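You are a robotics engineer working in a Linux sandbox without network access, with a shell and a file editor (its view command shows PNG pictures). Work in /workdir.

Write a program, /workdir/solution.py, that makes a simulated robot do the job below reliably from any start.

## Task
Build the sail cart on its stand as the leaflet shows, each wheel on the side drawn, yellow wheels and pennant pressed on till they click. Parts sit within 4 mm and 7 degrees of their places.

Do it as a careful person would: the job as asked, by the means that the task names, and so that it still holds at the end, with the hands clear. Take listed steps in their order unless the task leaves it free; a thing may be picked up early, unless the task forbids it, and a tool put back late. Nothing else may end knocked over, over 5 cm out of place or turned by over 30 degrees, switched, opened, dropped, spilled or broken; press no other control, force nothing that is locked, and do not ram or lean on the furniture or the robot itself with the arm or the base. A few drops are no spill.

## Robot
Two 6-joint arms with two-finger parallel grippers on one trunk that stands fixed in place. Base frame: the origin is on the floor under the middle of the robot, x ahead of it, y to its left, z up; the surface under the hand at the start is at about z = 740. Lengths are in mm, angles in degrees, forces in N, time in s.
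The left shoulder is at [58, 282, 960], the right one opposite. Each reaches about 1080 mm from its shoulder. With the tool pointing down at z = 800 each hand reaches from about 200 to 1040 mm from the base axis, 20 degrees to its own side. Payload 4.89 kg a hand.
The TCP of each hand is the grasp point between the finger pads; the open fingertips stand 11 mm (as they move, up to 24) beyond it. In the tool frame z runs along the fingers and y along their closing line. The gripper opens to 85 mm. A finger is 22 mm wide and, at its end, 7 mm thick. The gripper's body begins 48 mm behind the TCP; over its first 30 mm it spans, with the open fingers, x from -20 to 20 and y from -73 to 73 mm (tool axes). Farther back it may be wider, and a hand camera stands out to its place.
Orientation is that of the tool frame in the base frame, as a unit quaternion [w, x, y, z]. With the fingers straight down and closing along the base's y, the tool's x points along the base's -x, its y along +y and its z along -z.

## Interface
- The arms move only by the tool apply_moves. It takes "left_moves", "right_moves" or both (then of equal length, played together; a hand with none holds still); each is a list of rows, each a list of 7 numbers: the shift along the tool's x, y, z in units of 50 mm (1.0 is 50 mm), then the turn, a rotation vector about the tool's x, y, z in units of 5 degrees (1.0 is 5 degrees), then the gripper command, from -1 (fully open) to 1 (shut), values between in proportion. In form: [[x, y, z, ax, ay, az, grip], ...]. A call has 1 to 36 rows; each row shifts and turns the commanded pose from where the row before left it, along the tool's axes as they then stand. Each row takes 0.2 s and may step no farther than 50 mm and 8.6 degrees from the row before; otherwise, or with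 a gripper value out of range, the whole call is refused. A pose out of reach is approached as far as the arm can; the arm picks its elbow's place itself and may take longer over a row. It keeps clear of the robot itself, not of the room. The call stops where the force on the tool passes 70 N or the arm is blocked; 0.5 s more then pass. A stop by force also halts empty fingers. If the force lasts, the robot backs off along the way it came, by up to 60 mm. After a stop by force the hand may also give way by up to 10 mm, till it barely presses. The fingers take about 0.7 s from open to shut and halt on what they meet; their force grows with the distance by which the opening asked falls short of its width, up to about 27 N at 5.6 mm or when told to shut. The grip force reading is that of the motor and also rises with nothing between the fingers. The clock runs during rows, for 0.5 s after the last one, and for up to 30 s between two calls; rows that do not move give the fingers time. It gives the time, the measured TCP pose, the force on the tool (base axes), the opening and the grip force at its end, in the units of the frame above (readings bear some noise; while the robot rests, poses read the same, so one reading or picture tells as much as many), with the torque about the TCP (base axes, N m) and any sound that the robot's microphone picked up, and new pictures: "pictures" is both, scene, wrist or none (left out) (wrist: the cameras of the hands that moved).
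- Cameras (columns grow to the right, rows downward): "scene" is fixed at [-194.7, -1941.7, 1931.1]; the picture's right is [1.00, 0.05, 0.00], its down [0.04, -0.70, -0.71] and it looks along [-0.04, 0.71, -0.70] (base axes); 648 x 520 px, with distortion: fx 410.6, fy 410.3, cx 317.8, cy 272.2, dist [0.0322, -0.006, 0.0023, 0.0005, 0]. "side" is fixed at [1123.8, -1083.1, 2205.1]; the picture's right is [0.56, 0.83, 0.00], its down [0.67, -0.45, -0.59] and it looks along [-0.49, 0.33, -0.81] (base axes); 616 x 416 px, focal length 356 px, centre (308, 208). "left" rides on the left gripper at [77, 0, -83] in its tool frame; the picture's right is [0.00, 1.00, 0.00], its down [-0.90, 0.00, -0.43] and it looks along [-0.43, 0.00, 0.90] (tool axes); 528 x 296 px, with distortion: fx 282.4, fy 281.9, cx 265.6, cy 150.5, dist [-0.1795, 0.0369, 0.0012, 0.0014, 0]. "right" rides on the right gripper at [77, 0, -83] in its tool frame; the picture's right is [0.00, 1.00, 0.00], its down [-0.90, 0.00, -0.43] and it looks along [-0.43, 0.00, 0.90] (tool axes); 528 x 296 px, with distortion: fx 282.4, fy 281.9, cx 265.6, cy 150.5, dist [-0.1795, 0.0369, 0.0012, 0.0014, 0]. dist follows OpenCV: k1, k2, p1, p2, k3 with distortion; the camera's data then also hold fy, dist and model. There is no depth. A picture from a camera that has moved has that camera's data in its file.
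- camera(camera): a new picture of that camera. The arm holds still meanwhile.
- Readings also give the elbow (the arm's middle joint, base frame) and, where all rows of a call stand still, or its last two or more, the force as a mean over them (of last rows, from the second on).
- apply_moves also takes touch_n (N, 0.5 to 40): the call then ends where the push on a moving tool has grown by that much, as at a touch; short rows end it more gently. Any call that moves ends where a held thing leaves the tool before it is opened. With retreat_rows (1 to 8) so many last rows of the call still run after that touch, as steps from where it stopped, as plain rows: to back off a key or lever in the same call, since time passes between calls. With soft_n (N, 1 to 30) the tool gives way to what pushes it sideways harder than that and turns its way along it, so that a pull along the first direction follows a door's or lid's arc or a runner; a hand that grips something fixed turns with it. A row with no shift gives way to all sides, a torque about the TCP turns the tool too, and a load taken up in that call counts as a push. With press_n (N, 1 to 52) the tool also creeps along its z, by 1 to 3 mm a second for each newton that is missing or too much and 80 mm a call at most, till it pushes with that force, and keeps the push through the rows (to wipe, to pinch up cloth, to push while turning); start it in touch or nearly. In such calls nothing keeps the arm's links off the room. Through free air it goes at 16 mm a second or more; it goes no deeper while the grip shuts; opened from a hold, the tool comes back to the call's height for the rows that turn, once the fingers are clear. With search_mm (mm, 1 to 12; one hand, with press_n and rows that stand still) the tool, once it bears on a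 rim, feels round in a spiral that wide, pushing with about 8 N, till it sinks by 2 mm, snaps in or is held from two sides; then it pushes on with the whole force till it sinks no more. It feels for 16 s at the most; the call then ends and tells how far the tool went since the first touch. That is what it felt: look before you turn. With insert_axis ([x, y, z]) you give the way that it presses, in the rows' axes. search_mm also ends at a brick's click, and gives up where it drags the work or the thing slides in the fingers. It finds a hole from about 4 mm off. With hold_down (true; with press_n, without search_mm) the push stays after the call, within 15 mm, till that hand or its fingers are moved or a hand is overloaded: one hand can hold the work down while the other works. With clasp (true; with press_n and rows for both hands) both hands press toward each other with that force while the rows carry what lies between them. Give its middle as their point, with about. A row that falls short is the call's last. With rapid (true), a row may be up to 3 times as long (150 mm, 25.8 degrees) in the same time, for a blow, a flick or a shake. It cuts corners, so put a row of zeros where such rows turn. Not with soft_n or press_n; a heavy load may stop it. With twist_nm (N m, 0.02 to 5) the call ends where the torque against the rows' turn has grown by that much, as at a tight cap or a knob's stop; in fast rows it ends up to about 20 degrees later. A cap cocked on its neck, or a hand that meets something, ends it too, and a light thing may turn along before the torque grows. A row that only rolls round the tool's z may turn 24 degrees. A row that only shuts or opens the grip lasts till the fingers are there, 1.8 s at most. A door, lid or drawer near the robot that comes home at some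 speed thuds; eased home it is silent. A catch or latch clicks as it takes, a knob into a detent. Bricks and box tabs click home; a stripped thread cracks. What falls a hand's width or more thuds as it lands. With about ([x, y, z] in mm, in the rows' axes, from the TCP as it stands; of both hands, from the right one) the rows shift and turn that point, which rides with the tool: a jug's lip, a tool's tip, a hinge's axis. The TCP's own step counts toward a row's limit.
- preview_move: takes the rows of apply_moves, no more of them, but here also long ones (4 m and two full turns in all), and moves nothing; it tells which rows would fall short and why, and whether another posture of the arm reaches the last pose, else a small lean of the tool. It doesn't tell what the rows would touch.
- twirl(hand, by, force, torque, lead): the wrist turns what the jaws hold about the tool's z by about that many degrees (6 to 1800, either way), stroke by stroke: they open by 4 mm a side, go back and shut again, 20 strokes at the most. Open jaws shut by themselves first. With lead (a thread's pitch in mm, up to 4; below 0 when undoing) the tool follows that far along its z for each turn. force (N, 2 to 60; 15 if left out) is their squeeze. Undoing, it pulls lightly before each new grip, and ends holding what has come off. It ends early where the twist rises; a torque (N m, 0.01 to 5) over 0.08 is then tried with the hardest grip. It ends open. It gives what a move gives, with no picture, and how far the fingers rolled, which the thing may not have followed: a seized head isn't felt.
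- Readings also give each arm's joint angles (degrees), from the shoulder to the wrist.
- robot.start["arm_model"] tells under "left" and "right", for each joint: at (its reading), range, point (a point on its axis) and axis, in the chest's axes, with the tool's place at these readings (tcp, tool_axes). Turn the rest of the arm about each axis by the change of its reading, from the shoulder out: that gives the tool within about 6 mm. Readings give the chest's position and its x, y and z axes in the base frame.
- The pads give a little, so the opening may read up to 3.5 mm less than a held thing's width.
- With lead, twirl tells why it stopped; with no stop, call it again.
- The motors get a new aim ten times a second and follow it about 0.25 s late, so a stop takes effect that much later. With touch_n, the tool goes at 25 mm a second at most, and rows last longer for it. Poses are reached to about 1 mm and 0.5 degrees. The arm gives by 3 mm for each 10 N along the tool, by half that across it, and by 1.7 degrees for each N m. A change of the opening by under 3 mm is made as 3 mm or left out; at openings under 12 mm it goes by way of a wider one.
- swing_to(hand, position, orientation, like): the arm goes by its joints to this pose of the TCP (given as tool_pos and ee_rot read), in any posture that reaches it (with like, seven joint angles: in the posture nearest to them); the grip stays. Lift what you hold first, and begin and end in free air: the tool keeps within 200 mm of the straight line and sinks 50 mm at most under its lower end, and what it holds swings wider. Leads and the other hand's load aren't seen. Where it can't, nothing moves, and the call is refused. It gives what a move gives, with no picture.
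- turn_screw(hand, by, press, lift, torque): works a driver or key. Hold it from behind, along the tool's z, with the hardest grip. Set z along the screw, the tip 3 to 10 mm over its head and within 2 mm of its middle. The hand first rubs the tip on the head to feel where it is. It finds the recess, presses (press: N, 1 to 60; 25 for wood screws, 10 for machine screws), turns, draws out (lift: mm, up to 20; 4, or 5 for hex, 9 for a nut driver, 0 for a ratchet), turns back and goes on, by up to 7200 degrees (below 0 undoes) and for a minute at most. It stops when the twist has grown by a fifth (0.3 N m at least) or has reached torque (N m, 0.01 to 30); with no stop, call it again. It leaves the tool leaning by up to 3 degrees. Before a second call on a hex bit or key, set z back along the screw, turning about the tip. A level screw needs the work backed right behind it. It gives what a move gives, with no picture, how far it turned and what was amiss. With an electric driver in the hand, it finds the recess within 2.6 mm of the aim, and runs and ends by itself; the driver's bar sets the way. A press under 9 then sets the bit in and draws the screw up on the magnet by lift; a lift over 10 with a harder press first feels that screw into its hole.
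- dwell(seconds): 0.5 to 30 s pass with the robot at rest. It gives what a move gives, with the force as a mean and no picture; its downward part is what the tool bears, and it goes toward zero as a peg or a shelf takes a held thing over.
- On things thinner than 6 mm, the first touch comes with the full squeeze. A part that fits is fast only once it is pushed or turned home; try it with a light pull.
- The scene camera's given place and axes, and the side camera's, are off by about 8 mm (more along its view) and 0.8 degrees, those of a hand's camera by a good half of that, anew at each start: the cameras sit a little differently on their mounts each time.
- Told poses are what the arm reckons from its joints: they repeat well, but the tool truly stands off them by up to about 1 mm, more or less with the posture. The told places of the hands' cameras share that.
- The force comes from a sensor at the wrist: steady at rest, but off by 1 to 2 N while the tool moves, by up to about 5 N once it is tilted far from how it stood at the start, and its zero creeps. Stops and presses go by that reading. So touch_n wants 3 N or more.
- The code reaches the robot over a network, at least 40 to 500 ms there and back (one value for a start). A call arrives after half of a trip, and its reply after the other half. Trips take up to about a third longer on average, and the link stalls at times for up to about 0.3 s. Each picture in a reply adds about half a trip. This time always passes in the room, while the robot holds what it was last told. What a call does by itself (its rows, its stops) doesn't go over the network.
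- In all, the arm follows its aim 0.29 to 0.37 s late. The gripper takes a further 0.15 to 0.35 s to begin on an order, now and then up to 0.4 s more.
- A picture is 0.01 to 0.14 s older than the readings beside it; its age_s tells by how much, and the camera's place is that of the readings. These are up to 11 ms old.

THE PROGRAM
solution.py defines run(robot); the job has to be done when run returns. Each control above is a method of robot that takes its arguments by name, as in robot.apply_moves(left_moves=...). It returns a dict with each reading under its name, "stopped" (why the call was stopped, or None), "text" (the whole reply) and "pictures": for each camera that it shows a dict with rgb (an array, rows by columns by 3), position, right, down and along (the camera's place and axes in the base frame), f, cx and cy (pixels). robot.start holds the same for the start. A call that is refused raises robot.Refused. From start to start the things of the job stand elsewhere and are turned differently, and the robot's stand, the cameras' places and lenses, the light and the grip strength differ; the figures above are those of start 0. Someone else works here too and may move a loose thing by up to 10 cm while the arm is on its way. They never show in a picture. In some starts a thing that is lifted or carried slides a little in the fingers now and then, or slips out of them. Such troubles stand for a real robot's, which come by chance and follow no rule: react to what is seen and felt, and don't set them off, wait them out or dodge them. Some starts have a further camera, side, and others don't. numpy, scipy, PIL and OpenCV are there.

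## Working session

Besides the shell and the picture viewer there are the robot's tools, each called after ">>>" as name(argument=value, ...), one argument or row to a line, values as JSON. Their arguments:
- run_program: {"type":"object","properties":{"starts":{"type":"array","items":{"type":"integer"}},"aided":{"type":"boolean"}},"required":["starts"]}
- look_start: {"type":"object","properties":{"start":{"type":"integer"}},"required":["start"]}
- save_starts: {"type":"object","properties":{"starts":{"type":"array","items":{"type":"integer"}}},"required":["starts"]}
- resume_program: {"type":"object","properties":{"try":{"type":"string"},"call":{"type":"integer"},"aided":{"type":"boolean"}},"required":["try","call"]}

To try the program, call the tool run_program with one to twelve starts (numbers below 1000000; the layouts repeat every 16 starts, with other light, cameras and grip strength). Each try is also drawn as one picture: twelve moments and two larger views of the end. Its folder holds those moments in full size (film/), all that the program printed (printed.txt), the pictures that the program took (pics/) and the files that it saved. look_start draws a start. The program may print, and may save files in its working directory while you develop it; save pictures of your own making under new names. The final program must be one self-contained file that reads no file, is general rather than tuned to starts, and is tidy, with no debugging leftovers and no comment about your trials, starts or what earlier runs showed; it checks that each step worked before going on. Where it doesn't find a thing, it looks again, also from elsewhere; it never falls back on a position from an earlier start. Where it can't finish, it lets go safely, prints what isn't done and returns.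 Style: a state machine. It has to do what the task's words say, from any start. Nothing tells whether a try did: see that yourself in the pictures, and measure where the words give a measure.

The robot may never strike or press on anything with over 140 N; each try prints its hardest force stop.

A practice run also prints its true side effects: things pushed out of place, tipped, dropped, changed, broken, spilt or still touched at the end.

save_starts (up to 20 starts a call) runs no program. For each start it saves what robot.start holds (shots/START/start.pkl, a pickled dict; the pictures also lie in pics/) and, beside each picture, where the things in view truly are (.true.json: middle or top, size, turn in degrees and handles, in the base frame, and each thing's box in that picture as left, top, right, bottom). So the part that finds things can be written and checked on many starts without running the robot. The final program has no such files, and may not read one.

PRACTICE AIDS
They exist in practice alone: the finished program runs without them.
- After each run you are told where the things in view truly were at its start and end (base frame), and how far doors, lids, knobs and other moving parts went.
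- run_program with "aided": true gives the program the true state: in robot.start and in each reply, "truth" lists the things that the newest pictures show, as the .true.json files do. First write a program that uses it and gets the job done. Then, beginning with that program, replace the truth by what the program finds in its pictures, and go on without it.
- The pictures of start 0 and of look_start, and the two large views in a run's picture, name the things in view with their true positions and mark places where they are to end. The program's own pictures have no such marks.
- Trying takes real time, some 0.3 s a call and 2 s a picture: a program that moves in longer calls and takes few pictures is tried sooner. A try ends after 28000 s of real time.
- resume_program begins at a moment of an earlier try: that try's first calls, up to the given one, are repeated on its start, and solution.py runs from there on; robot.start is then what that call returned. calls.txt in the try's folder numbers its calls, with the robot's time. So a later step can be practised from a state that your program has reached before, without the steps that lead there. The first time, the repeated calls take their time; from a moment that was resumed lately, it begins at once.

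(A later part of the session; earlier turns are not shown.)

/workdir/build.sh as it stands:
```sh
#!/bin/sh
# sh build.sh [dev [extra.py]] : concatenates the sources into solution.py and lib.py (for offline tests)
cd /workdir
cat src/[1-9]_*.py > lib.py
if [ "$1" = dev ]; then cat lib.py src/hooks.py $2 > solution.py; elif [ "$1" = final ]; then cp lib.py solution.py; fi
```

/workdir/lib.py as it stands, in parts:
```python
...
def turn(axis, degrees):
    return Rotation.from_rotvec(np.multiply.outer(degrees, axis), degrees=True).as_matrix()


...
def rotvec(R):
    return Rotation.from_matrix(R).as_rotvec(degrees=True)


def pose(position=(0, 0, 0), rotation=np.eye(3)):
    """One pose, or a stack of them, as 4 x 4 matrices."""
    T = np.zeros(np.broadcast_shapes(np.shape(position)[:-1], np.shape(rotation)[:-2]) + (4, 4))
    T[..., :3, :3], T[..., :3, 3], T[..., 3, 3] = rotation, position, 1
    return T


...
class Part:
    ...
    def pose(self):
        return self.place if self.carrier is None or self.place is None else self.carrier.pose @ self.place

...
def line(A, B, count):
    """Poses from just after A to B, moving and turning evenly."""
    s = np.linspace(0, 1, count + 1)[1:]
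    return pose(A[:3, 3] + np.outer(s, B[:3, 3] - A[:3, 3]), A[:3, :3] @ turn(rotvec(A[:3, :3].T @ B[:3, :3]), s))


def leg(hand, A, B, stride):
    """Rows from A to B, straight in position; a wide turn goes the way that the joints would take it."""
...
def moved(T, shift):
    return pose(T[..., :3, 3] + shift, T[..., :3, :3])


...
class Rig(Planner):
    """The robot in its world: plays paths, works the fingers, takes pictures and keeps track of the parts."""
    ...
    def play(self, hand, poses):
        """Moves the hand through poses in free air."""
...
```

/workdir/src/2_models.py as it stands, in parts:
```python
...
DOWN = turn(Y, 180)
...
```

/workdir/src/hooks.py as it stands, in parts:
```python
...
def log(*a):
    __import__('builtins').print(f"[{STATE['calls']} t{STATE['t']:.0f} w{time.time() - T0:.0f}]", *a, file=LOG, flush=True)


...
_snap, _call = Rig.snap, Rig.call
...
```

```bash
cd /workdir; grep -v "  mv\|pic \|way_to" runs/009_start10/log.txt | cut -c1-220 | head -30; echo; sed -n '/STATE choose/,$p' runs/009_start1/log.txt | cut -c1-260
```

```text
[0 t0 w0] STATE survey None
[14 t44 w30] TROUBLE the chassis cannot be viewed
[14 t44 w30] STATE recover None
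[14 t44 w30] STATE choose None
[14 t44 w30] STATE search axle#0
[33 t101 w69] recognise sail 0.54 [ 846.7 -165.9  751.1] z[-0.   -0.03  1.  ] x[-1. -0. -0.] (5.7s)
[33 t101 w71] recognise sail 0.18 [ 868.1 -110.3  864.4] z[-0.06 -0.03 -1.  ] x[-0.73  0.68  0.02] (1.6s)
[33 t101 w74] recognise axle 0.80 [764.7 516.8 751.5] z[ 0. -0.  1.] x[ 1.   -0.07 -0.  ] (2.7s)
[33 t101 w76] recognise axle 0.80 [879.9 476.8 751. ] z[ 0.   -0.01  1.  ] x[ 0.99 -0.11 -0.  ] (2.2s)
[33 t101 w76] recognise yellow wheel 0.91 [822.8 311.4 751.1] z[ 0. -0.  1.] x[ 1.   -0.03 -0.  ] (0.4s)
[33 t101 w77] recognise yellow wheel 0.88 [845.9 169.7 750.9] z[ 0.01 -0.    1.  ] x[ 1.    0.03 -0.01] (0.4s)
[33 t101 w80] recognise seat 0.79 [655.2 -25.9 756.6] z[0.01 0.05 1.  ] x[-0.17 -0.98  0.05] (2.7s)
[33 t101 w82] recognise nose 0.79 [ 652.7 -150.9  755.1] z[-0.   -0.01  1.  ] x[-0.15 -0.99 -0.01] (2.4s)
[33 t101 w83] recognise mast 0.25 [833.9 308.6 918.6] z[ 0.06  0.01 -1.  ] x[-0.01 -1.   -0.01] (1.0s)
[33 t101 w84] recognise mast 0.12 [827.7 142.5 920.6] z[ 0.04  0.04 -1.  ] x[-0.4  -0.92 -0.05] (1.1s)
[33 t101 w85] recognise mast 0.17 [ 659.3 -198.4  925.9] z[ 0.01 -0.04 -1.  ] x[ 0.02 -1.    0.04] (0.8s)
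[33 t101 w86] recognise mast 0.17 [ 875.2 -187.3  760. ] z[ 0.05  1.   -0.01] x[-0.   -0.01 -1.  ] (1.1s)
[33 t101 w87] recognise mast 0.25 [904.2   0.2 745.5] z[-0.04  0.03  1.  ] x[-0.97  0.25 -0.04] (0.8s)
[33 t101 w88] recognise mast 0.30 [ 843.2 -164.5  745.9] z[0. 0. 1.] x[-0.79  0.61  0.  ] (1.0s)
[33 t101 w90] recognise mast 0.15 [ 849.2 -169.8  762.2] z[-0.07 -1.   -0.02] x[-0.01 -0.02  1.  ] (2.1s)
[33 t101 w93] recognise pennant 0.78 [ 647.8 -207.9  756.1] z[ 0.31 -0.95 -0.  ] x[ 0.93  0.3  -0.19] (2.6s)
[33 t101 w94] recognise bead 0.83 [767.  398.5 750.9] z[-0.   -0.01  1.  ] x[1.   0.07 0.  ] (0.8s)
[33 t101 w95] recognise bead 0.82 [840.  382.9 751. ] z[-0.   -0.02  1.  ] x[1.   0.02 0.  ] (0.8s)
[33 t101 w95] STATE choose axle#0
[33 t101 w95] STATE inspect axle#0
[37 t142 w114] relocate axle 0.81 [880.2 476.4 751.2] z[-0. -0.  1.] x[ 1.   -0.04  0.  ] (0.1s)
[37 t142 w114]    moved [ 0.26 -0.28  0.24] [-0.59 -0.03 -0.  ] [16, 17]
[37 t142 w114] plan_pick axle None (0.5s)
[37 t142 w114] TROUBLE no way to take the axle
[37 t142 w114] STATE recover axle#0

[40 t102 w87] STATE choose None
[40 t102 w87] STATE inspect axle#0
[40 t102 w87] way_to_view left 3 (0.1s)
[41 t118 w94]   mv l 4  [614.12 514.22 882.66] err [-0.13 -0.26  0.23] 0.1 F [-0.6  0.1  0.2] op 85.2
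[42 t118 w95] pic 20 left
[42 t118 w95] way_to_view left 17 (0.1s)
[43 t122 w98]   mv l 18  [615.52 438.12 843.66] err [0.42 0.03 0.14] 0.2 F [-0.4 -0.3  0.5] op 85.2
[44 t122 w98] pic 21 left
[44 t122 w98] relocate axle 0.82 [568.3 512.5 751.5] z[-0. -0.  1.] x[1. 0. 0.] (0.1s)
[44 t122 w98]    moved [ 0.58 -0.07  0.  ] [-0.02  0.09  0.  ] [20, 21]
[44 t122 w99] plan_pick axle l (2, 12, 0) w5 z[-0.3  0.  -1. ] c0.2 lean15 (1.3s)
[44 t122 w99] STATE pick axle#0
[45 t126 w101]   mv l 1  [615.52 438.12 843.66] err [0.42 0.03 0.14] 0.2 F [ 0.1 -0.1  0.6] op 18.8
[46 t130 w104]   mv l 19  [573.72 523.52 868.66] err [-0.32  0.01  0.37] 0.1 F [-0.8  0.4  0.2] op 18.8
[47 t130 w104] pic 22 left
[47 t130 w104] relocate axle 0.84 [568.2 512.4 751.6] z[-0. -0.  1.] x[1.   0.01 0.  ] (0.1s)
[47 t130 w104]    moved [-0.08 -0.07  0.05] [-0.03  0.02 -0.  ] [22, 20, 21]
[48 t132 w105]   mv l 3  [570.52 517.62 843.76] err [-0.39 -0.03  0.57] 0.1 F [-0.3  0.8 -0.8] op 18.8
[49 t134 w106]   mv l 5 {'touch_n': 8} [569.42 514.82 831.96] err [-0.07 -0.13  0.38] 0.2 F [-0.8  0.8 -0.2] op 18.8
[49 t134 w106]   TEXT left joints allow a turn about the tool's z of: [200.0, -140.0]
[50 t135 w108]   mv l 1  [569.42 514.92 831.86] err [-0.07 -0.03  0.28] 0.2 F [-0.7  1.1 -0.4] op 4.8
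[51 t137 w109]   mv l 4  [569.42 515.02 850.96] err [-0.07  0.07 -0.62] 0.2 F [-0.8  0.6 -0.9] op 4.8
[51 t137 w109] STATE carry axle#0
[51 t137 w110] plan_carry axle ('l (2, 12, 0) w5 z[-0.1 -0.2 -1. ] c0.0 lean15', 'r (0, 9, 0) w52 z[0.9 0.  0.5] c0.2 lean30') (0.7s)
[52 t144 w115]   mv l 28  [649.22 355.12 831.26] err [ 0.32 -0.05 -0.54] 0.4 F [-2.   3.3  0.1] op 4.8
[52 t144 w115] STATE hand_over axle#0
[53 t144 w116] pic 23 left
[53 t144 w116] way_to_view right 20 (0.1s)
[54 t149 w120]   mv r 21  [592.28 310.88 905.81] err [-0.52  0.75 -0.67] 0.2 F [0.6 0.  0.1] op 85.2
[55 t149 w121] pic 24 right
[55 t149 w121] relocate axle 0.79 [609.7 297.2 791.1] z[0.5  0.73 0.46] x[-0.82  0.24  0.52] (0.5s)
[55 t149 w121]    moved [-0.11  0.1   0.4 ] [ 0.09 -0.27  0.02] [23, 24]
[55 t149 w122] plan_carry axle ('l (2, 12, 0) w5 z[-0.1 -0.2 -1. ] c0.0 lean47', 'r (0, 9, 0) w52 z[0.9 0.  0.5] c0.2 lean30') (0.7s)
[56 t152 w123]   mv r 1  [592.48 310.78 905.61] err [-0.32  0.65 -0.87] 0.2 F [ 0.7 -0.1  0. ] op 62.5
[57 t155 w126]   mv r 11  [592.38 265.28 819.81] err [-0.16  0.18 -0.68] 0.2 F [0.9 0.7 0.2] op 62.5
[58 t155 w126] pic 25 right
[59 t155 w127] pic 26 left
[59 t155 w127] relocate axle 0.85 [609.9 297.2 791.5] z[0.5  0.74 0.46] x[-0.83  0.24  0.51] (0.1s)
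[59 t155 w127]    moved [-0.22 -0.05 -0.38] [ 0.01 -0.13  0.  ] [25, 26, 24]
[60 t156 w128]   mv r 3  [602.38 282.88 807.11] err [-0.17 -0.09 -1.01] 0.2 F [0.9 0.4 0.2] op 62.5
[61 t159 w129]   mv r 7 {'touch_n': 5} [608.08 293.88 800.11] err [-0.21  0.59 -0.49] 0.2 F [0.9 0.8 0.5] op 62.0
[61 t159 w129]   TEXT right joints allow a turn about the tool's z of: [180.0, -160.0]
[62 t160 w131]   mv r 1  [608.28 293.18 800.11] err [-0.01 -0.11 -0.49] 0.1 F [1.3 0.  0.8] op 51.5
[63 t162 w132]   mv l 1  [649.02 355.12 831.36] err [ 0.12 -0.05 -0.44] 0.3 F [-1.5  2.7  0.2] op 16.0
[64 t164 w133]   mv l 6  [665.22 377.42 857.86] err [-0.02 -0.23  0.14] 0.3 F [-1.7  2.7 -0.7] op 16.0
[64 t164 w133] STATE carry axle#0
[65 t169 w137]   mv l 22  [ 379.92  479.32 1079.66] err [-0.08 -0.68 -0.34] 0.1 F [-0.1 -0.2 -0.7] op 16.0
[65 t169 w137] plan_carry axle ('r (0, 9, 0) w52 z[-0.4 -0.8  0.5] c0.2 lean30', None) (0.0s)
[66 t174 w140]   mv r 19  [484.58  35.08 790.31] err [ 0.06  0.28 -0.59] 0.2 F [ 0.1 -0.1  0. ] op 51.5
[66 t174 w140] STATE align axle#0
[67 t175 w141]   mv l 1  [ 380.02  479.32 1079.66] err [ 0.02 -0.68 -0.34] 0.0 F [ 0.   0.4 -0.5] op 85.2
[68 t175 w142] pic 27 right
[68 t175 w143] way_to_view left 14 (1.5s)
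[69 t181 w147]   mv l 15  [624.42  37.42 844.46] err [-0.04 -0.69  0.63] 0.3 F [-0.6  1.1 -0.1] op 85.2
[70 t181 w148] pic 28 left
[70 t181 w149] way_to_view left 22 (1.3s)
[71 t188 w153]   mv l 23  [595.62  25.52 850.36] err [ 0.29 -0.78 -0.42] 0.2 F [-0.1 -0.5 -0.1] op 85.2
[72 t188 w154] pic 29 left
[72 t188 w155] relocate axle 0.78 [484.1  35.3 780.6] z[1.   0.01 0.  ] x[-0.01  0.85  0.52] (0.7s)
[72 t188 w155]    moved [-0.02  0.09 -0.46] [-0.18 -0.45 -0.31] [27, 28, 29]
[72 t188 w155] STATE insert axle#0
[73 t191 w157]   mv r 5  [492.18  34.98 790.01] err [-0.04 -0.28 -0.99] 0.2 F [ 0.1 -0.9 -0.2] op 51.5
[74 t192 w159]   mv r 5  [492.28  35.28 790.81] err [ 0.06 -0.21 -0.98] 0.2 F [ 0.3 -0.4 -0.5] op 51.5
[75 t194 w160]   mv r 5  [492.28  35.28 790.71] err [ 0.06 -0.19 -1.22] 0.2 F [ 0.1 -0.3 -0.4] op 51.5
[76 t196 w162]   mv r 5  [491.98  34.98 791.71] err [-0.24 -0.48 -0.45] 0.2 F [ 0.   0.2 -0.5] op 51.5
[77 t198 w163]   mv r 5  [491.88  36.18 790.21] err [-0.34  0.5  -1.38] 0.2 F [ 0.6  0.2 -0.5] op 51.5
[78 t200 w167]   mv r 10 {'touch_n': 4} [498.18  35.68 790.11] err [-0.54 -0.01 -1.47] 0.2 F [-0.3 -0.5  0.5] op 51.5
[78 t200 w167]   TEXT right joints allow a turn about the tool's z of: [130.0, -210.0]
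[78 t200 w167] depth 4.460158601090751 of 78.5
[79 t204 w175]   mv r 20 {'touch_n': 6} [544.38  36.78 790.61] err [-27.84   0.95  -0.84] 0.6 F [ 1.3  1.9 -0.3] op 51.5
[79 t204 w175]   TEXT right joints allow a turn about the tool's z of: [140.0, -210.0] | stopped in row 14 (right hand): the force on the tool changed by as much as was asked (hand on the other arm); the commanded pose now lies on the row's line, as far along 
[79 t204 w175] depth 50.66118911999421 of 78.5
[79 t204 w175] Traceback (most recent call last):
  File "solution.py", line 1910, in run
    job.run()
    ~~~~~~~^^
  File "solution.py", line 1506, in run
    state = state()
  File "solution.py", line 1877, in g
    return f(self)
  File "solution.py", line 1717, in insert
    raise SystemExit
SystemExit
```

View /workdir/runs/009_start1/film.png

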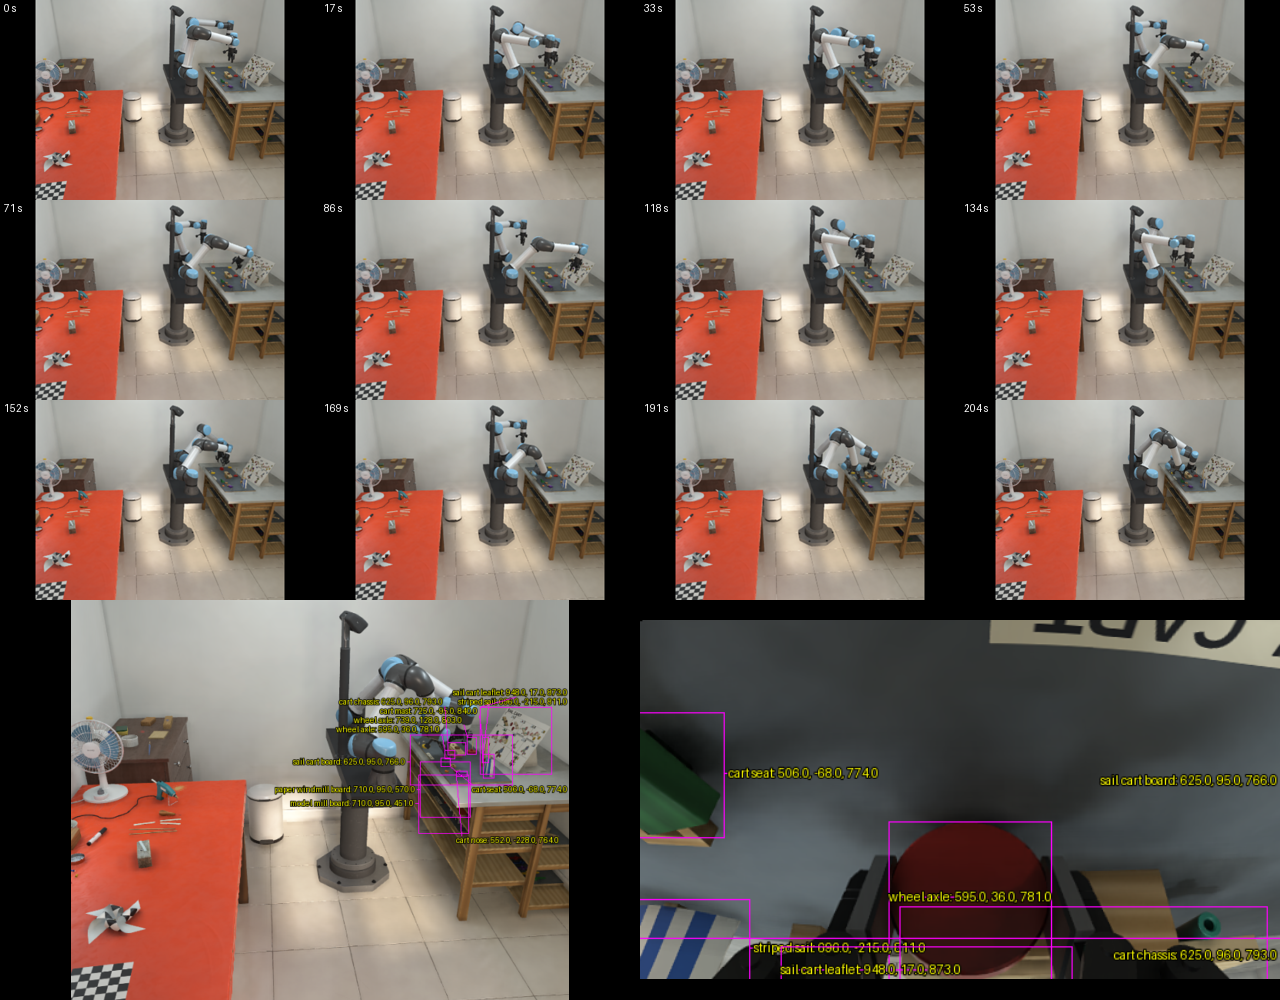

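```bash
cd /workdir; ls runs; for r in runs/00[2-6]*; do echo $r; wc -l $r/log.txt $r/printed.txt 2>/dev/null | head -2; done; grep -n "step\|err" runs/003*/log.txt runs/003*/printed.txt 2>/dev/null | head -60 | cut -c1-200
```

```text
002_start0
003_start0
004_start0
005_start0
006_start0
006_start2
007_start0
007_start14
007_start2
008_start1
008_start10
008_start12
008_start13
008_start15
008_start3
008_start5
008_start7
008_start9
009_start1
009_start10
runs/002_start0
  29 runs/002_start0/printed.txt
  29 total
runs/003_start0
  54 runs/003_start0/printed.txt
  54 total
runs/004_start0
  175 runs/004_start0/log.txt
    0 runs/004_start0/printed.txt
runs/005_start0
  86 runs/005_start0/log.txt
   0 runs/005_start0/printed.txt
runs/006_start0
  42 runs/006_start0/log.txt
   4 runs/006_start0/printed.txt
runs/006_start2
  26 runs/006_start2/log.txt
   0 runs/006_start2/printed.txt
runs/003_start0/printed.txt:1:right t 1.6 at [ 599.4 -350.4 1100.3] err [-0.6 -0.4  0.3] [ 0.2 -0.1  0. ] F [0.2, 0.0, 0.1] J [-7.0, 5.0, 0.0, 91.1, 96.1, 89.8, -7.0] op 85.3
runs/003_start0/printed.txt:2:left t 2.6 at [ 564.6  279.3 1074.3] err [0. 0. 0.] [0.1 0.  0. ] F [0.1, 0.3, 0.3] J [0.7, 2.7, 0.0, 97.3, 100.1, 90.0, 0.7] op 85.3
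runs/003_start0/printed.txt:3:left t 5.2 at [753.4  49.1 961.2] err [-4.9  4.1  1.2] [-0.3 -0.8 -0.2] F [-0.8, -0.4, -0.4] J [16.2, 68.7, 0.0, 5.5, 50.8, 83.3, 14.6] op 85.3
runs/003_start0/printed.txt:4:left t 6.6 at [758.8  45.  862.7] err [0.5 0.  0.4] [0.2 0.1 0.2] F [-1.3, -0.4, -0.5] J [16.4, 67.1, 0.0, 23.2, 66.1, 83.2, 15.2] op 85.3
runs/003_start0/printed.txt:5:left t 8.2 at [758.2  46.1 939.7] err [ -0.6   1.1 -20.3] [-0.1 -0.2  0. ] F [-0.5, -0.2, -0.5] J [16.3, 72.4, 0.0, 1.1, 49.7, 83.2, 15.2] op 85.3
runs/003_start0/printed.txt:6:left t 11.0 at [661.3  44.8 959.8] err [-0.9 -0.2 -0.2] [-0.1  0.  -0.1] F [0.1, -0.2, 0.8] J [26.7, 26.4, 0.0, 104.2, 167.5, 106.6, 21.0] op 85.3
runs/003_start0/printed.txt:7:left t 12.6 at [662.7  45.5 824.4] err [ 0.5  0.5 -0. ] [-0.1 -0.1 -0.1] F [0.0, 0.1, 0.9] J [26.6, 40.9, 0.0, 106.9, 184.8, 106.6, 20.9] op 85.3
runs/003_start0/printed.txt:8:left t 14.5 at [662.8  45.6 960. ] err [0.1 0.1 0. ] [0.1 0.3 0.5] F [0.1, -0.3, 0.4] J [26.7, 26.6, 0.0, 103.9, 167.2, 107.0, 21.4] op 85.3
runs/003_start0/printed.txt:9:left t 17.7 at [725.9 147.1 960.1] err [ 0.9 -0.7  0.1] [ 0.1 -0.2  0.1] F [-0.7, 0.0, 0.1] J [-1.4, 30.2, 0.0, 87.1, 116.4, 50.1, -91.8] op 85.3
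runs/003_start0/printed.txt:10:left t 19.2 at [724.8 147.6 824.9] err [-0.2 -0.2  0.5] [ 0.1  0.2 -0.2] F [-0.8, 0.1, 0.0] J [-1.5, 40.7, 0.0, 92.5, 131.6, 50.1, -92.2] op 85.3
runs/003_start0/printed.txt:11:left t 21.1 at [724.6 148.  959.7] err [-0.2  0.4 -0.3] [0.2 0.  0.1] F [-1.2, -0.3, 0.2] J [-1.4, 30.2, 0.0, 87.0, 115.6, 50.2, -92.0] op 85.3
runs/003_start0/printed.txt:12:left t 23.1 at [778.3 108.2 959.8] err [-0.3 -0.4 -0.2] [-0.2  0.1 -0. ] F [-1.1, 0.3, -0.1] J [7.5, 50.3, 0.0, 43.3, 77.8, 70.3, -130.4] op 85.3
runs/003_start0/printed.txt:13:left t 24.4 at [778.5 108.2 840.8] err [-0.1 -0.4  0.2] [-0.2  0.1  0.1] F [-0.7, -0.1, 0.2] J [7.5, 54.5, 0.0, 53.3, 91.9, 70.2, -130.3] op 85.3
runs/003_start0/printed.txt:14:left t 26.1 at [778.3 108.4 960.2] err [-0.2  0.2  0.2] [ 0.1 -0.2  0. ] F [-1.1, 0.4, -0.7] J [7.5, 50.3, 0.0, 43.4, 78.0, 70.3, -130.2] op 85.3
runs/003_start0/printed.txt:15:left t 30.3 at [631.2 326.3 961.3] err [0.7 1.3 1.3] [-0.  -0.2 -0.3] F [0.3, -0.3, 0.7] J [-5.7, 9.7, 0.0, 129.6, 179.4, 86.2, -4.6] op 85.3
runs/003_start0/printed.txt:16:left t 31.6 at [629.4 324.5 854.2] err [-1.1 -0.5 -0.6] [0.2 0.5 0.2] F [0.2, -0.6, 1.2] J [-5.3, 25.8, 0.0, 132.8, 198.1, 86.9, -4.0] op 85.3
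runs/003_start0/printed.txt:17:left t 33.5 at [629.7 324.8 959.4] err [ 0.3  0.3 -0.6] [-0.   0.1  0.1] F [0.2, 0.0, 0.6] J [-5.3, 9.6, 0.0, 129.4, 178.4, 86.9, -4.0] op 85.3
runs/003_start0/printed.txt:18:left t 35.8 at [791.  305.4 961.2] err [ 0.3 -0.3  1.2] [-0.3 -0.2 -0.3] F [-0.2, 0.5, -0.2] J [-14.6, 29.3, 0.0, 96.9, 145.5, 48.2, -62.4] op 85.3
runs/003_start0/printed.txt:19:left t 37.4 at [790.7 305.8 801.5] err [ 0.   0.1 -0.4] [ 0.3 -0.1  0.1] F [-0.5, 0.3, 0.2] J [-14.5, 44.8, 0.0, 100.3, 164.6, 48.9, -62.0] op 85.3
runs/003_start0/printed.txt:20:left t 39.2 at [790.6 306.8 960.2] err [-0.1  1.   0.2] [0.1 0.1 0.2] F [0.0, 0.3, 0.4] J [-14.5, 29.2, 0.0, 97.0, 145.7, 49.0, -62.0] op 85.3
runs/003_start0/printed.txt:21:left t 41.8 at [618.9 310.5 960.1] err [-0.6  0.5  0.1] [-0.2 -0.2 -0.2] F [-0.2, -0.1, 0.3] J [-2.6, 13.6, 0.0, 102.3, 116.1, 89.8, -2.8] op 85.3
runs/003_start0/printed.txt:22:left t 43.4 at [619.7 309.4 808.5] err [ 0.2 -0.6 -1. ] [-0.2  0.5  0.2] F [0.1, 0.5, 0.2] J [-2.5, 26.6, 0.0, 110.8, 137.0, 89.8, -2.3] op 85.3
runs/003_start0/printed.txt:23:left t 45.4 at [ 558.5  299.9 1000.1] err [-1.5 -0.1  0.1] [ 0.  -0.3  0. ] F [0.0, 0.8, -0.5] J [-1.7, 4.0, 0.0, 107.2, 111.1, 89.8, -1.5] op 85.3
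runs/003_start0/printed.txt:24:left t 46.8 at [ 560.   399.5 1070.3] err [ 0.  -0.5  0.3] [ 0.1  0.  -0.3] F [-0.4, -0.1, -0.1] J [-13.1, -0.4, 0.0, 101.1, 100.7, 90.2, -13.5] op 85.3
runs/003_start0/printed.txt:25:right t 47.8 at [ 600.3 -349.8 1099.9] err [-0.1  0.   0. ] [0. 0. 0.] F [-0.4, 0.1, 0.2] J [-6.8, 5.1, 0.0, 90.9, 96.1, 90.0, -6.8] op 85.3
runs/003_start0/printed.txt:26:right t 49.5 at [ 602.8 -235.6  959.6] err [-0.7  0.4 -0.4] [-0.2  0.1  0. ] F [0.4, 0.2, 0.1] J [4.5, 27.1, 0.0, 80.4, 82.4, 88.3, 4.1] op 85.3
runs/003_start0/printed.txt:27:right t 51.1 at [ 604.1 -235.8  798.3] err [0.6 0.2 0. ] [-0.1  0.1  0. ] F [0.2, 0.6, -0.2] J [4.4, 37.3, 0.0, 90.2, 102.4, 88.2, 4.0] op 85.3
runs/003_start0/printed.txt:28:right t 53.0 at [ 603.8 -236.9  960.2] err [-0.3 -1.1  0.2] [ 0.  -0.1  0. ] F [-0.1, 0.4, -0.5] J [4.3, 26.9, 0.0, 80.4, 82.6, 88.3, 3.9] op 85.3
runs/003_start0/printed.txt:29:right t 55.2 at [ 555.1 -235.7  959.8] err [ 0.5  0.3 -0.2] [ 0.4 -0.   0.1] F [0.1, -1.2, 0.9] J [7.2, 2.5, 0.0, 130.0, 162.4, 93.2, 6.4] op 85.3
runs/003_start0/printed.txt:30:right t 56.8 at [ 554.  -236.5  807.5] err [-0.6 -0.5 -0.2] [-0.1 -0.3  0.1] F [-0.6, -1.0, 1.1] J [7.4, 26.4, 0.0, 136.2, 192.6, 93.8, 6.3] op 85.3
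runs/003_start0/printed.txt:31:right t 58.7 at [ 554.9 -236.8  960.6] err [ 0.9 -0.3  0.6] [0. 0. 0.] F [-0.8, -0.9, 0.8] J [7.4, 2.4, 0.0, 130.1, 162.6, 93.8, 6.3] op 85.3
runs/003_start0/printed.txt:32:right t 61.4 at [ 567.7 -251.1  959.5] err [ 0.4  0.1 -0.5] [-0.   0.3 -0.4] F [-0.5, -1.0, 0.0] J [-10.1, 5.6, 0.0, 117.4, 122.9, 60.0, -89.8] op 85.3
runs/003_start0/printed.txt:33:right t 63.0 at [ 566.7 -251.1  807.2] err [-0.6  0.1 -0.5] [ 0.  -0.   0.3] F [-0.1, -1.1, 0.6] J [-10.1, 22.9, 0.0, 125.6, 148.3, 59.9, -90.5] op 85.3
runs/003_start0/printed.txt:34:right t 64.8 at [ 567.  -251.3  960.5] err [ 0.3 -0.2  0.5] [-0.1 -0.  -0.2] F [-0.3, -0.8, -0.2] J [-10.1, 5.5, 0.0, 117.4, 122.8, 60.0, -90.3] op 85.3
runs/003_start0/printed.txt:35:right t 67.8 at [ 628.8 -256.1  960.3] err [ 0.2 -0.1  0.3] [ 0.4 -0.2 -0.1] F [-1.1, -1.7, 1.3] J [4.2, 13.8, 0.0, 129.2, 188.0, 92.8, 3.3] op 85.3
runs/003_start0/printed.txt:36:right t 69.4 at [ 627.6 -256.6  805.1] err [-1.  -0.6 -0.8] [-0.1 -0.  -0. ] F [-0.8, -1.7, 1.7] J [4.3, 38.8, 0.0, 130.8, 214.5, 93.2, 2.9] op 85.3
runs/003_start0/printed.txt:37:right t 71.2 at [ 627.9 -256.3  960.7] err [0.3 0.3 0.7] [-0.   0.1 -0. ] F [-0.8, -1.6, 1.1] J [4.3, 13.6, 0.0, 129.1, 187.4, 93.2, 3.0] op 85.3
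runs/003_start0/printed.txt:38:right t 73.6 at [ 687.  -394.5  960.1] err [0.9 0.4 0.1] [-0.3 -0.1  0. ] F [-0.2, -1.7, 0.0] J [-26.7, 17.6, 0.0, 110.1, 131.0, 45.3, -85.5] op 85.3
runs/003_start0/printed.txt:39:right t 75.2 at [ 685.6 -394.6  819.4] err [-0.5  0.3  0.1] [0.2 0.1 0.1] F [-0.5, -2.1, 0.5] J [-26.8, 32.7, 0.0, 115.2, 150.9, 45.0, -85.7] op 85.3
runs/003_start0/printed.txt:40:right t 77.0 at [ 685.4 -394.7  960.5] err [-0.2 -0.1  0.5] [-0.1  0.  -0.2] F [-0.6, -1.7, -0.1] J [-26.8, 17.4, 0.0, 110.2, 130.7, 45.1, -85.5] op 85.3
runs/003_start0/printed.txt:41:right t 79.5 at [ 761.6 -144.7  960.5] err [-0.   0.3  0.5] [0.1 0.2 0.1] F [-0.6, -1.3, 0.8] J [13.6, 29.6, 0.0, 95.7, 159.4, 97.6, 11.2] op 85.3
runs/003_start0/printed.txt:42:right t 80.9 at [ 762.  -145.5  844. ] err [ 0.4 -0.5 -0.8] [ 0.1 -0.2 -0.2] F [-0.9, -1.1, 1.5] J [13.7, 40.3, 0.0, 99.3, 174.1, 97.9, 11.5] op 85.3
runs/003_start0/printed.txt:43:right t 82.5 at [ 761.7 -145.1  959.6] err [-0.3  0.4 -0.4] [0. 0. 0.] F [-0.5, -1.5, 0.7] J [13.7, 29.7, 0.0, 95.9, 159.9, 97.9, 11.5] op 85.3
runs/003_start0/printed.txt:44:right t 83.5 at [ 787.9 -144.7  960.2] err [0.1 0.3 0.2] [-0.   0.1  0.1] F [-0.7, -0.9, 1.1] J [13.1, 32.3, 0.0, 91.3, 157.8, 97.3, 10.7] op 85.3
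runs/003_start0/printed.txt:45:right t 84.5 at [ 787.8 -144.8  960.2] err [0.  0.2 0.2] [-0.  -0.   0.1] F [-0.6, -1.1, 0.8] J [13.1, 32.3, 0.0, 91.3, 157.9, 97.4, 10.7] op 85.3
runs/003_start0/printed.txt:46:right t 85.8 at [ 787.8 -144.8  960.2] err [0. 0. 0.] [0. 0. 0.] F [-0.6, -0.8, 1.0] J [13.1, 32.3, 0.0, 91.3, 157.9, 97.4, 10.7] op 85.3
runs/003_start0/printed.txt:47:right t 87.5 at [ 733.6 -276.5  960. ] err [-0.  -0.5  0. ] [ 0.  -0.  -0.1] F [-0.5, -1.3, 0.9] J [-1.5, 21.1, 0.0, 109.4, 165.0, 83.5, -9.4] op 85.3
runs/003_start0/printed.txt:48:right t 88.7 at [ 733.6 -275.1  904.4] err [-0.   0.9 -0.4] [-0.  -0.1 -0. ] F [-0.4, -1.2, 1.3] J [-1.4, 26.8, 0.0, 111.8, 173.0, 83.5, -9.4] op 85.3
runs/003_start0/printed.txt:49:right t 90.2 at [ 733.3 -275.5  960.4] err [-0.3 -0.4  0.4] [ 0.   0.  -0.1] F [-0.4, -1.4, 0.6] J [-1.4, 21.1, 0.0, 109.4, 165.0, 83.5, -9.4] op 85.3
runs/003_start0/printed.txt:50:right t 92.8 at [ 829.9 -265.4  959.8] err [-3.6 -0.4 -0.2] [ 0.1 -2.5  0.7] F [0.0, 0.8, 0.0] J [1.4, 70.2, 0.0, 2.4, 50.0, 89.6, 0.7] op 85.3
runs/003_start0/printed.txt:51:right t 93.9 at [ 832.2 -265.6  913.2] err [-1.3 -0.6 -0.1] [ 0.1  0.2 -0.2] F [-0.2, 0.7, 0.2] J [1.3, 74.2, 0.0, 1.2, 50.2, 89.3, 1.4] op 85.3
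runs/003_start0/printed.txt:52:right t 95.1 at [ 830.9 -265.4  923.5] err [ -1.3   0.2 -36.5] [-0.  -0.4 -0. ] F [-0.3, 0.5, -0.5] J [1.3, 72.9, 0.0, 2.4, 50.4, 89.3, 1.4] op 85.3
runs/003_start0/printed.txt:53:right t 98.5 at [ 784.4 -353.2  961.1] err [-0.1 -0.1  1.1] [0.2 0.2 0.1] F [-0.1, -1.0, -0.1] J [-16.7, 32.7, 0.0, 79.8, 107.6, 55.1, -98.3] op 85.3
runs/003_start0/printed.txt:54:right t 99.7 at [ 784.6 -353.5  898.9] err [ 0.1 -0.4 -0.7] [0.1 0.1 0.1] F [0.0, -1.3, 0.8] J [-16.7, 36.5, 0.0, 83.5, 115.1, 55.2, -98.3] op 85.3
```

```bash
cd /workdir; head -40 runs/009_start10/log.txt | cut -c1-200; tail -3 runs/009_start1/calls.txt | cut -c1-400; grep -h "TEXT" runs/009_start1/log.txt | tail -1
```

```text
[0 t0 w0] STATE survey None
[0 t0 w0] pic 0 left
[0 t0 w0] pic 1 right
[1 t4 w4]   mv r 11  [ 379.5 -480.4 1080.2] err [-0.5 -0.4  0.2] 0.1 F [ 1.2  0.1 -0.2] op 85.0
[1 t4 w4] way_to_view left 10 (0.2s)
[2 t8 w5]   mv l 11  [802.7 182.  920.5] err [-0.31 -0.23  0.29] 0.2 F [-0.3  0.2  0.1] op 85.0
[3 t8 w7] pic 2 left
[3 t8 w7] way_to_view left 27 (0.2s)
[4 t16 w11]   mv l 28  [795.6 171.  922.5] err [-0.03 -0.27  0.01] 0.2 F [-0.5  0.2  0.5] op 85.0
[5 t16 w12] pic 3 left
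[5 t16 w12] way_to_view left 14 (0.2s)
[6 t20 w14]   mv l 15  [751.2 161.8 922.9] err [-0.03 -0.3  -0.25] 0.3 F [-0.1  0.4  0.3] op 85.0
[7 t20 w15] pic 4 left
[7 t20 w15] way_to_view left 26 (0.1s)
[8 t27 w18]   mv l 27  [715.4 112.2 907. ] err [-0.63 -0.45  0.26] 0.2 F [ 0.7 -0.1  0.9] op 85.0
[9 t27 w19] pic 5 left
[9 t27 w20] way_to_view left 10 (0.3s)
[10 t31 w21]   mv l 11  [793.7 220.5 903.4] err [ 0.06  0.31 -0.35] 0.3 F [-0.5  0.   0.9] op 85.0
[11 t31 w22] pic 6 left
[12 t38 w25]   mv l 24  [ 379.6  479.4 1079.2] err [-0.4 -0.6 -0.8] 0.3 F [ 0.3 -0.1  0.7] op 85.0
[12 t38 w26] way_to_view right 26 (0.1s)
[13 t44 w29]   mv r 27  [728.7 149.2 920.2] err [-0.44 -0.14 -0.01] 0.3 F [-0.2 -1.7  0.2] op 85.0
[14 t44 w30] pic 7 right
[14 t44 w30] TROUBLE the chassis cannot be viewed
[14 t44 w30] STATE recover None
[14 t44 w30] STATE choose None
[14 t44 w30] STATE search axle#0
[15 t52 w34]   mv r 27  [ 380.  -479.9 1080.3] err [0.  0.1 0.3] 0.2 F [ 0.3  0.7 -0.5] op 85.0
[15 t52 w34] way_to_view left 15 (0.1s)
[16 t56 w37]   mv l 16  [735.   32.7 934. ] err [ 0.7   0.19 -0.33] 0.2 F [ 0.2 -0.1  0.2] op 85.0
[17 t56 w37] pic 8 left
[17 t56 w37] way_to_view left 26 (0.1s)
[18 t63 w41]   mv l 27  [820.4  18.  934.2] err [ 0.82  0.26 -0.13] 0.3 F [0.1 0.1 0.7] op 85.0
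[19 t63 w41] pic 9 left
[20 t69 w45]   mv l 26  [ 379.5  478.4 1079.5] err [-0.5 -1.6 -0.5] 0.4 F [0.  0.1 0.1] op 85.0
[20 t69 w45] way_to_view right 25 (0.1s)
[21 t75 w48]   mv r 26  [ 787.8 -140.7  917.4] err [-0.3  -0.12  0.36] 0.2 F [ 0.5 -0.4  0.1] op 85.0
[22 t75 w49] pic 10 right
[22 t75 w49] way_to_view right 24 (0.1s)
[23 t82 w52]   mv r 25  [ 731.5 -195.8  937.6] err [-0.28 -1.11 -0.26] 0.3 F [1.1 0.8 0.2] op 85.0
77 197.6 s apply_moves
78 200.4 s apply_moves
79 203.8 s apply_moves
[79 t204 w175]   TEXT right joints allow a turn about the tool's z of: [140.0, -210.0] | stopped in row 14 (right hand): the force on the tool changed by as much as was asked (hand on the other arm); the commanded pose now lies on the row's line, as far along as the tool got
```

```bash
cd /workdir; cat > x_fine.py <<'E'


def run(robot):
    rig = Rig(robot)
    h = rig.right
    T0_ = pose((600, -50, 900), DOWN)
    rig.play(rig.left, leg(rig.left, rig.left.aim, rig.left.home, 40))
    rig.play(h, leg(h, h.aim, T0_, 40))
    def go(tag, poses, **k):
        _call(rig, {h: poses}, **k)
        log(tag, 'aim', poses[-1][:3, 3] - T0_[:3, 3], 'at', h.pose[:3, 3] - T0_[:3, 3], 'rot', rotvec(h.pose[:3, :3] @ T0_[:3, :3].T))
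    for name, ax in (('x', X), ('z', Z)):
        for d in [*np.arange(0.3, 3.1, 0.3), *np.arange(2.7, -0.1, -0.3)]:
            go('stair' + name, [moved(T0_, ax * d)])
    for d in (4, 4, 4, 4, 12, 12, 12, 12):
        go(f'rep{d}', [moved(T0_, Z * d)] * 2 + [moved(T0_, Z * d / 2), T0_, T0_])
    for i in range(3):
        go('still', [T0_] * 8)
    for d in np.arange(0.3, 3.1, 0.3):
        go('soft', [moved(T0_, Y * d)] * 2, soft_n=30)
    for i, d in enumerate(np.arange(2.7, -0.1, -0.3)):
        go('roll', [moved(T0_, Y * d) @ pose(rotation=turn(Z, 2 * (-1) ** i))] * 2)
    for d in np.arange(0.3, 3.1, 0.3):
        go('touch', [moved(T0_, Y * d)] * 2, touch_n=10)
    for i in range(4):
        go('slow', [moved(T0_, Z * 4)] * 2 + list(line(moved(T0_, Z * 4), T0_, 16)))
E
sh build.sh dev x_fine.py
```

```text
(no output)
```

>>> run_program(
  starts=[1],
)

```text
start 1: the program ran to its end; ended at 115 s after 87 calls; force stops 0; side effects: none; picture: runs/010_start1/film.png
truly, at the start (base frame, mm): wheel axle middle [568.0, 512.0, 803.0], turned 111.0 degrees; wheel axle middle [739.0, 128.0, 803.0], turned 50.0 degrees; cart mast middle [725.0, -95.0, 840.0], turned -90.0 degrees; striped sail middle [696.0, -215.0, 811.0], turned 180.0 degrees; cart seat middle [506.0, -68.0, 774.0], turned 16.0 degrees; cart nose middle [552.0, -228.0, 764.0], turned 12.0 degrees; cart wheel middle [782.0, 465.0, 757.0], turned -88.0 degrees; cart wheel middle [490.0, 255.0, 757.0], turned 63.0 degrees; mast pennant middle [491.0, -166.0, 756.0], turned 51.0 degrees; cart chassis middle [625.0, 95.0, 793.0], turned -90.0 degrees; sail cart board middle [625.0, 95.0, 766.0], turned -90.0 degrees
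truly, at the end (base frame, mm): wheel axle middle [568.0, 512.0, 803.0], turned 111.0 degrees; wheel axle middle [739.0, 128.0, 803.0], turned 50.0 degrees; cart mast middle [725.0, -95.0, 840.0], turned -90.0 degrees; striped sail middle [696.0, -215.0, 811.0], turned 180.0 degrees; cart seat middle [506.0, -68.0, 774.0], turned 16.0 degrees; cart nose middle [552.0, -228.0, 764.0], turned 12.0 degrees; cart wheel middle [782.0, 465.0, 757.0], turned -88.0 degrees; cart wheel middle [490.0, 255.0, 757.0], turned 63.0 degrees; mast pennant middle [491.0, -166.0, 756.0], turned 51.0 degrees; cart chassis middle [625.0, 95.0, 793.0], turned -90.0 degrees; sail cart board middle [625.0, 95.0, 766.0], turned -90.0 degrees; sail cart leaflet middle [948.0, 17.0, 873.0], turned -83.0 degrees; paper windmill board middle [710.0, 95.0, 570.0], turned -90.0 degrees
```

```bash
cd /workdir; cut -d']' -f2- runs/010_start1/log.txt | tr -s ' ' | cut -c1-100
```

```text
 mv l 10 [ 379.3 479.5 1079.8] err [-0.7 -0.5 -0.2] 0.2 F [-0.4 0.4 -0.6] op 85.2
 mv r 5 [600. -49.4 899.8] err [ 0. 0.6 -0.2] 0.1 F [0.1 0.4 0.8] op 85.2
 stairx aim [0.3 0. 0. ] at [0.1 0.5 0. ] rot [-0. 0. 0.11]
 stairx aim [0.6 0. 0. ] at [0.1 0.5 0. ] rot [-0. 0. 0.11]
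 stairx aim [0.9 0. 0. ] at [1.3 0.2 0. ] rot [0. 0. 0.]
 stairx aim [1.2 0. 0. ] at [1.3 0.3 0.1] rot [0. 0. 0.]
 stairx aim [1.5 0. 0. ] at [1.3 0.3 0.1] rot [0. 0. 0.]
 stairx aim [1.8 0. 0. ] at [2.2 0.2 0.1] rot [0. 0. 0.]
 stairx aim [2.1 0. 0. ] at [2.2 0.2 0.2] rot [0. 0. 0.]
 stairx aim [2.4 0. 0. ] at [2.2 0.2 0.2] rot [0. 0. 0.]
 stairx aim [2.7 0. 0. ] at [3.1 0.1 0.2] rot [0. 0. 0.]
 stairx aim [3. 0. 0.] at [3. 0.2 0.4] rot [0. 0. 0.]
 stairx aim [2.7 0. 0. ] at [3. 0.2 0.3] rot [0. 0. 0.]
 stairx aim [2.4 0. 0. ] at [3. 0.2 0.4] rot [0. 0. 0.]
 stairx aim [2.1 0. 0. ] at [2. 0.3 0.1] rot [-0. 0. 0.11]
 stairx aim [1.8 0. 0. ] at [2. 0.2 0. ] rot [0. 0. 0.]
 stairx aim [1.5 0. 0. ] at [2. 0.3 0. ] rot [0. 0. 0.]
 stairx aim [1.2 0. 0. ] at [0.9 0.2 0.4] rot [ 0. -0.11 0. ]
 stairx aim [0.9 0. 0. ] at [1.1 0.1 0.3] rot [0. 0. 0.]
 stairx aim [0.6 0. 0. ] at [1.1 0.2 0.3] rot [0. 0. 0.]
 stairx aim [0.3 0. 0. ] at [0.2 0.1 0.4] rot [-0. 0. 0.11]
 stairx aim [0. 0. 0.] at [0.2 0. 0.3] rot [0. 0. 0.]
 stairz aim [0. 0. 0.3] at [0.2 0. 0.3] rot [0. 0. 0.]
 stairz aim [0. 0. 0.6] at [0.2 0. 0.3] rot [0. 0. 0.]
 stairz aim [0. 0. 0.9] at [0.1 0.3 1.2] rot [0. 0. 0.]
 stairz aim [0. 0. 1.2] at [0.1 0.3 1.1] rot [0. 0. 0.]
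 stairz aim [0. 0. 1.5] at [0.1 0.3 1.1] rot [0. 0. 0.]
 stairz aim [0. 0. 1.8] at [0.3 0.3 2.1] rot [0. 0. 0.]
 stairz aim [0. 0. 2.1] at [0.3 0.3 1.9] rot [0. 0. 0.]
 stairz aim [0. 0. 2.4] at [0.3 0.3 1.9] rot [0. 0. 0.]
 stairz aim [0. 0. 2.7] at [0.3 0.3 3.2] rot [0. 0. 0.]
 stairz aim [0. 0. 3.] at [0.3 0.3 3.1] rot [0. 0. 0.]
 stairz aim [0. 0. 2.7] at [0.3 0.3 3.1] rot [0. 0. 0.]
 stairz aim [0. 0. 2.4] at [0.3 0.3 3.1] rot [0. 0. 0.]
 stairz aim [0. 0. 2.1] at [0.1 0.4 2.2] rot [0. 0. 0.]
 stairz aim [0. 0. 1.8] at [0.1 0.4 2.3] rot [0. 0. 0.]
 stairz aim [0. 0. 1.5] at [0.1 0.4 2.3] rot [0. 0. 0.]
 stairz aim [0. 0. 1.2] at [0. 0.3 1.2] rot [0. 0. 0.]
 stairz aim [0. 0. 0.9] at [0. 0.3 1.2] rot [0. 0. 0.]
 stairz aim [0. 0. 0.6] at [0. 0.3 1.2] rot [0. 0. 0.]
 stairz aim [0. 0. 0.3] at [0.1 0.4 0.1] rot [0. 0. 0.]
 stairz aim [0. 0. 0.] at [0.1 0.4 0.4] rot [0. 0. 0.]
 rep4 aim [0. 0. 0.] at [0. 0.3 0.3] rot [0. 0. 0.]
 rep4 aim [0. 0. 0.] at [-0.2 0.2 0.2] rot [0. 0. 0.]
 rep4 aim [0. 0. 0.] at [-0.4 0.2 0.3] rot [0. 0. 0.]
 rep4 aim [0. 0. 0.] at [0.1 0.1 0. ] rot [0. 0. 0.]
 rep12 aim [0. 0. 0.] at [0. 0.1 0.5] rot [0. 0. 0.]
 rep12 aim [0. 0. 0.] at [-0.2 0. 0.4] rot [0. 0. 0.]
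 rep12 aim [0. 0. 0.] at [-0.3 0. 0.2] rot [0. 0. 0.]
 rep12 aim [0. 0. 0.] at [0.5 0.8 0.3] rot [-0. 0. 0.11]
 still aim [0. 0. 0.] at [0.4 0.7 0.4] rot [0. 0. 0.]
 still aim [0. 0. 0.] at [0.4 0.7 0.4] rot [0. 0. 0.]
 still aim [0. 0. 0.] at [0.4 0.7 0.4] rot [0. 0. 0.]
 soft aim [0. 0.3 0. ] at [0.4 0.7 0.4] rot [0. 0. 0.]
 soft aim [0. 0.6 0. ] at [0.4 0.7 0.4] rot [0. 0. 0.]
 soft aim [0. 0.9 0. ] at [0.4 0.7 0.4] rot [0. 0. 0.]
 soft aim [0. 1.2 0. ] at [-0.1 1.4 0.5] rot [-0. 0. 0.11]
 soft aim [0. 1.5 0. ] at [-0.1 1.4 0.4] rot [0. 0. 0.]
 soft aim [0. 1.8 0. ] at [0. 1.3 0.4] rot [0. 0. 0.]
 soft aim [0. 2.1 0. ] at [0. 2.6 0.3] rot [-0. 0. 0.11]
 soft aim [0. 2.4 0. ] at [0. 2.5 0.4] rot [0. 0. 0.]
 soft aim [0. 2.7 0. ] at [0. 2.5 0.3] rot [0. 0. 0.]
 soft aim [0. 3. 0.] at [0. 3.6 0.3] rot [-0. 0. 0.11]
 roll aim [0. 2.7 0. ] at [0.1 2.5 0.5] rot [ 0. 0. -1.95]
 roll aim [0. 2.4 0. ] at [0. 2.5 0.5] rot [-0. 0. 2.06]
 roll aim [0. 2.1 0. ] at [0. 2.5 0.5] rot [ 0. 0. -1.95]
 roll aim [0. 1.8 0. ] at [0.1 2.4 0.5] rot [-0. 0. 2.06]
 roll aim [0. 1.5 0. ] at [0. 1.7 0.3] rot [ 0. 0. -2.06]
 roll aim [0. 1.2 0. ] at [0. 1.6 0.4] rot [-0. 0. 2.06]
 roll aim [0. 0.9 0. ] at [0. 1.6 0.4] rot [ 0. 0. -1.83]
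 roll aim [0. 0.6 0. ] at [0. 0.6 0.4] rot [-0. 0. 2.06]
 roll aim [0. 0.3 0. ] at [0. 0.6 0.3] rot [ 0. 0. -1.95]
 roll aim [0. 0. 0.] at [-0.2 -0.4 0.5] rot [-0. 0. 2.06]
 touch aim [0. 0.3 0. ] at [-0.1 0.9 0.9] rot [0. 0. 0.]
 touch aim [0. 0.6 0. ] at [-0.1 0.9 1. ] rot [0. 0. 0.]
 touch aim [0. 0.9 0. ] at [-0.1 0.9 1. ] rot [0. 0. 0.]
 touch aim [0. 1.2 0. ] at [-0.1 0.9 1. ] rot [0. 0. 0.]
 touch aim [0. 1.5 0. ] at [0.1 1.8 0.4] rot [0. 0. 0.]
 touch aim [0. 1.8 0. ] at [0.1 1.8 0.5] rot [0. 0. 0.]
 touch aim [0. 2.1 0. ] at [0.1 1.8 0.4] rot [0. 0. 0.]
 touch aim [0. 2.4 0. ] at [0.1 2.9 0.4] rot [0. 0. 0.]
 touch aim [0. 2.7 0. ] at [0.1 2.8 0.5] rot [0. 0. 0.]
 touch aim [0. 3. 0.] at [0.1 2.8 0.5] rot [0. 0. 0.]
 slow aim [0. 0. 0.] at [-0.3 0.7 0.8] rot [0. 0. 0.]
 slow aim [0. 0. 0.] at [-0.4 0.7 1.9] rot [0. 0. 0.]
 slow aim [0. 0. 0.] at [0.6 0.5 3. ] rot [0. 0. 0.]
 slow aim [0. 0. 0.] at [0.3 0.4 3. ] rot [0. 0. 0.]
```

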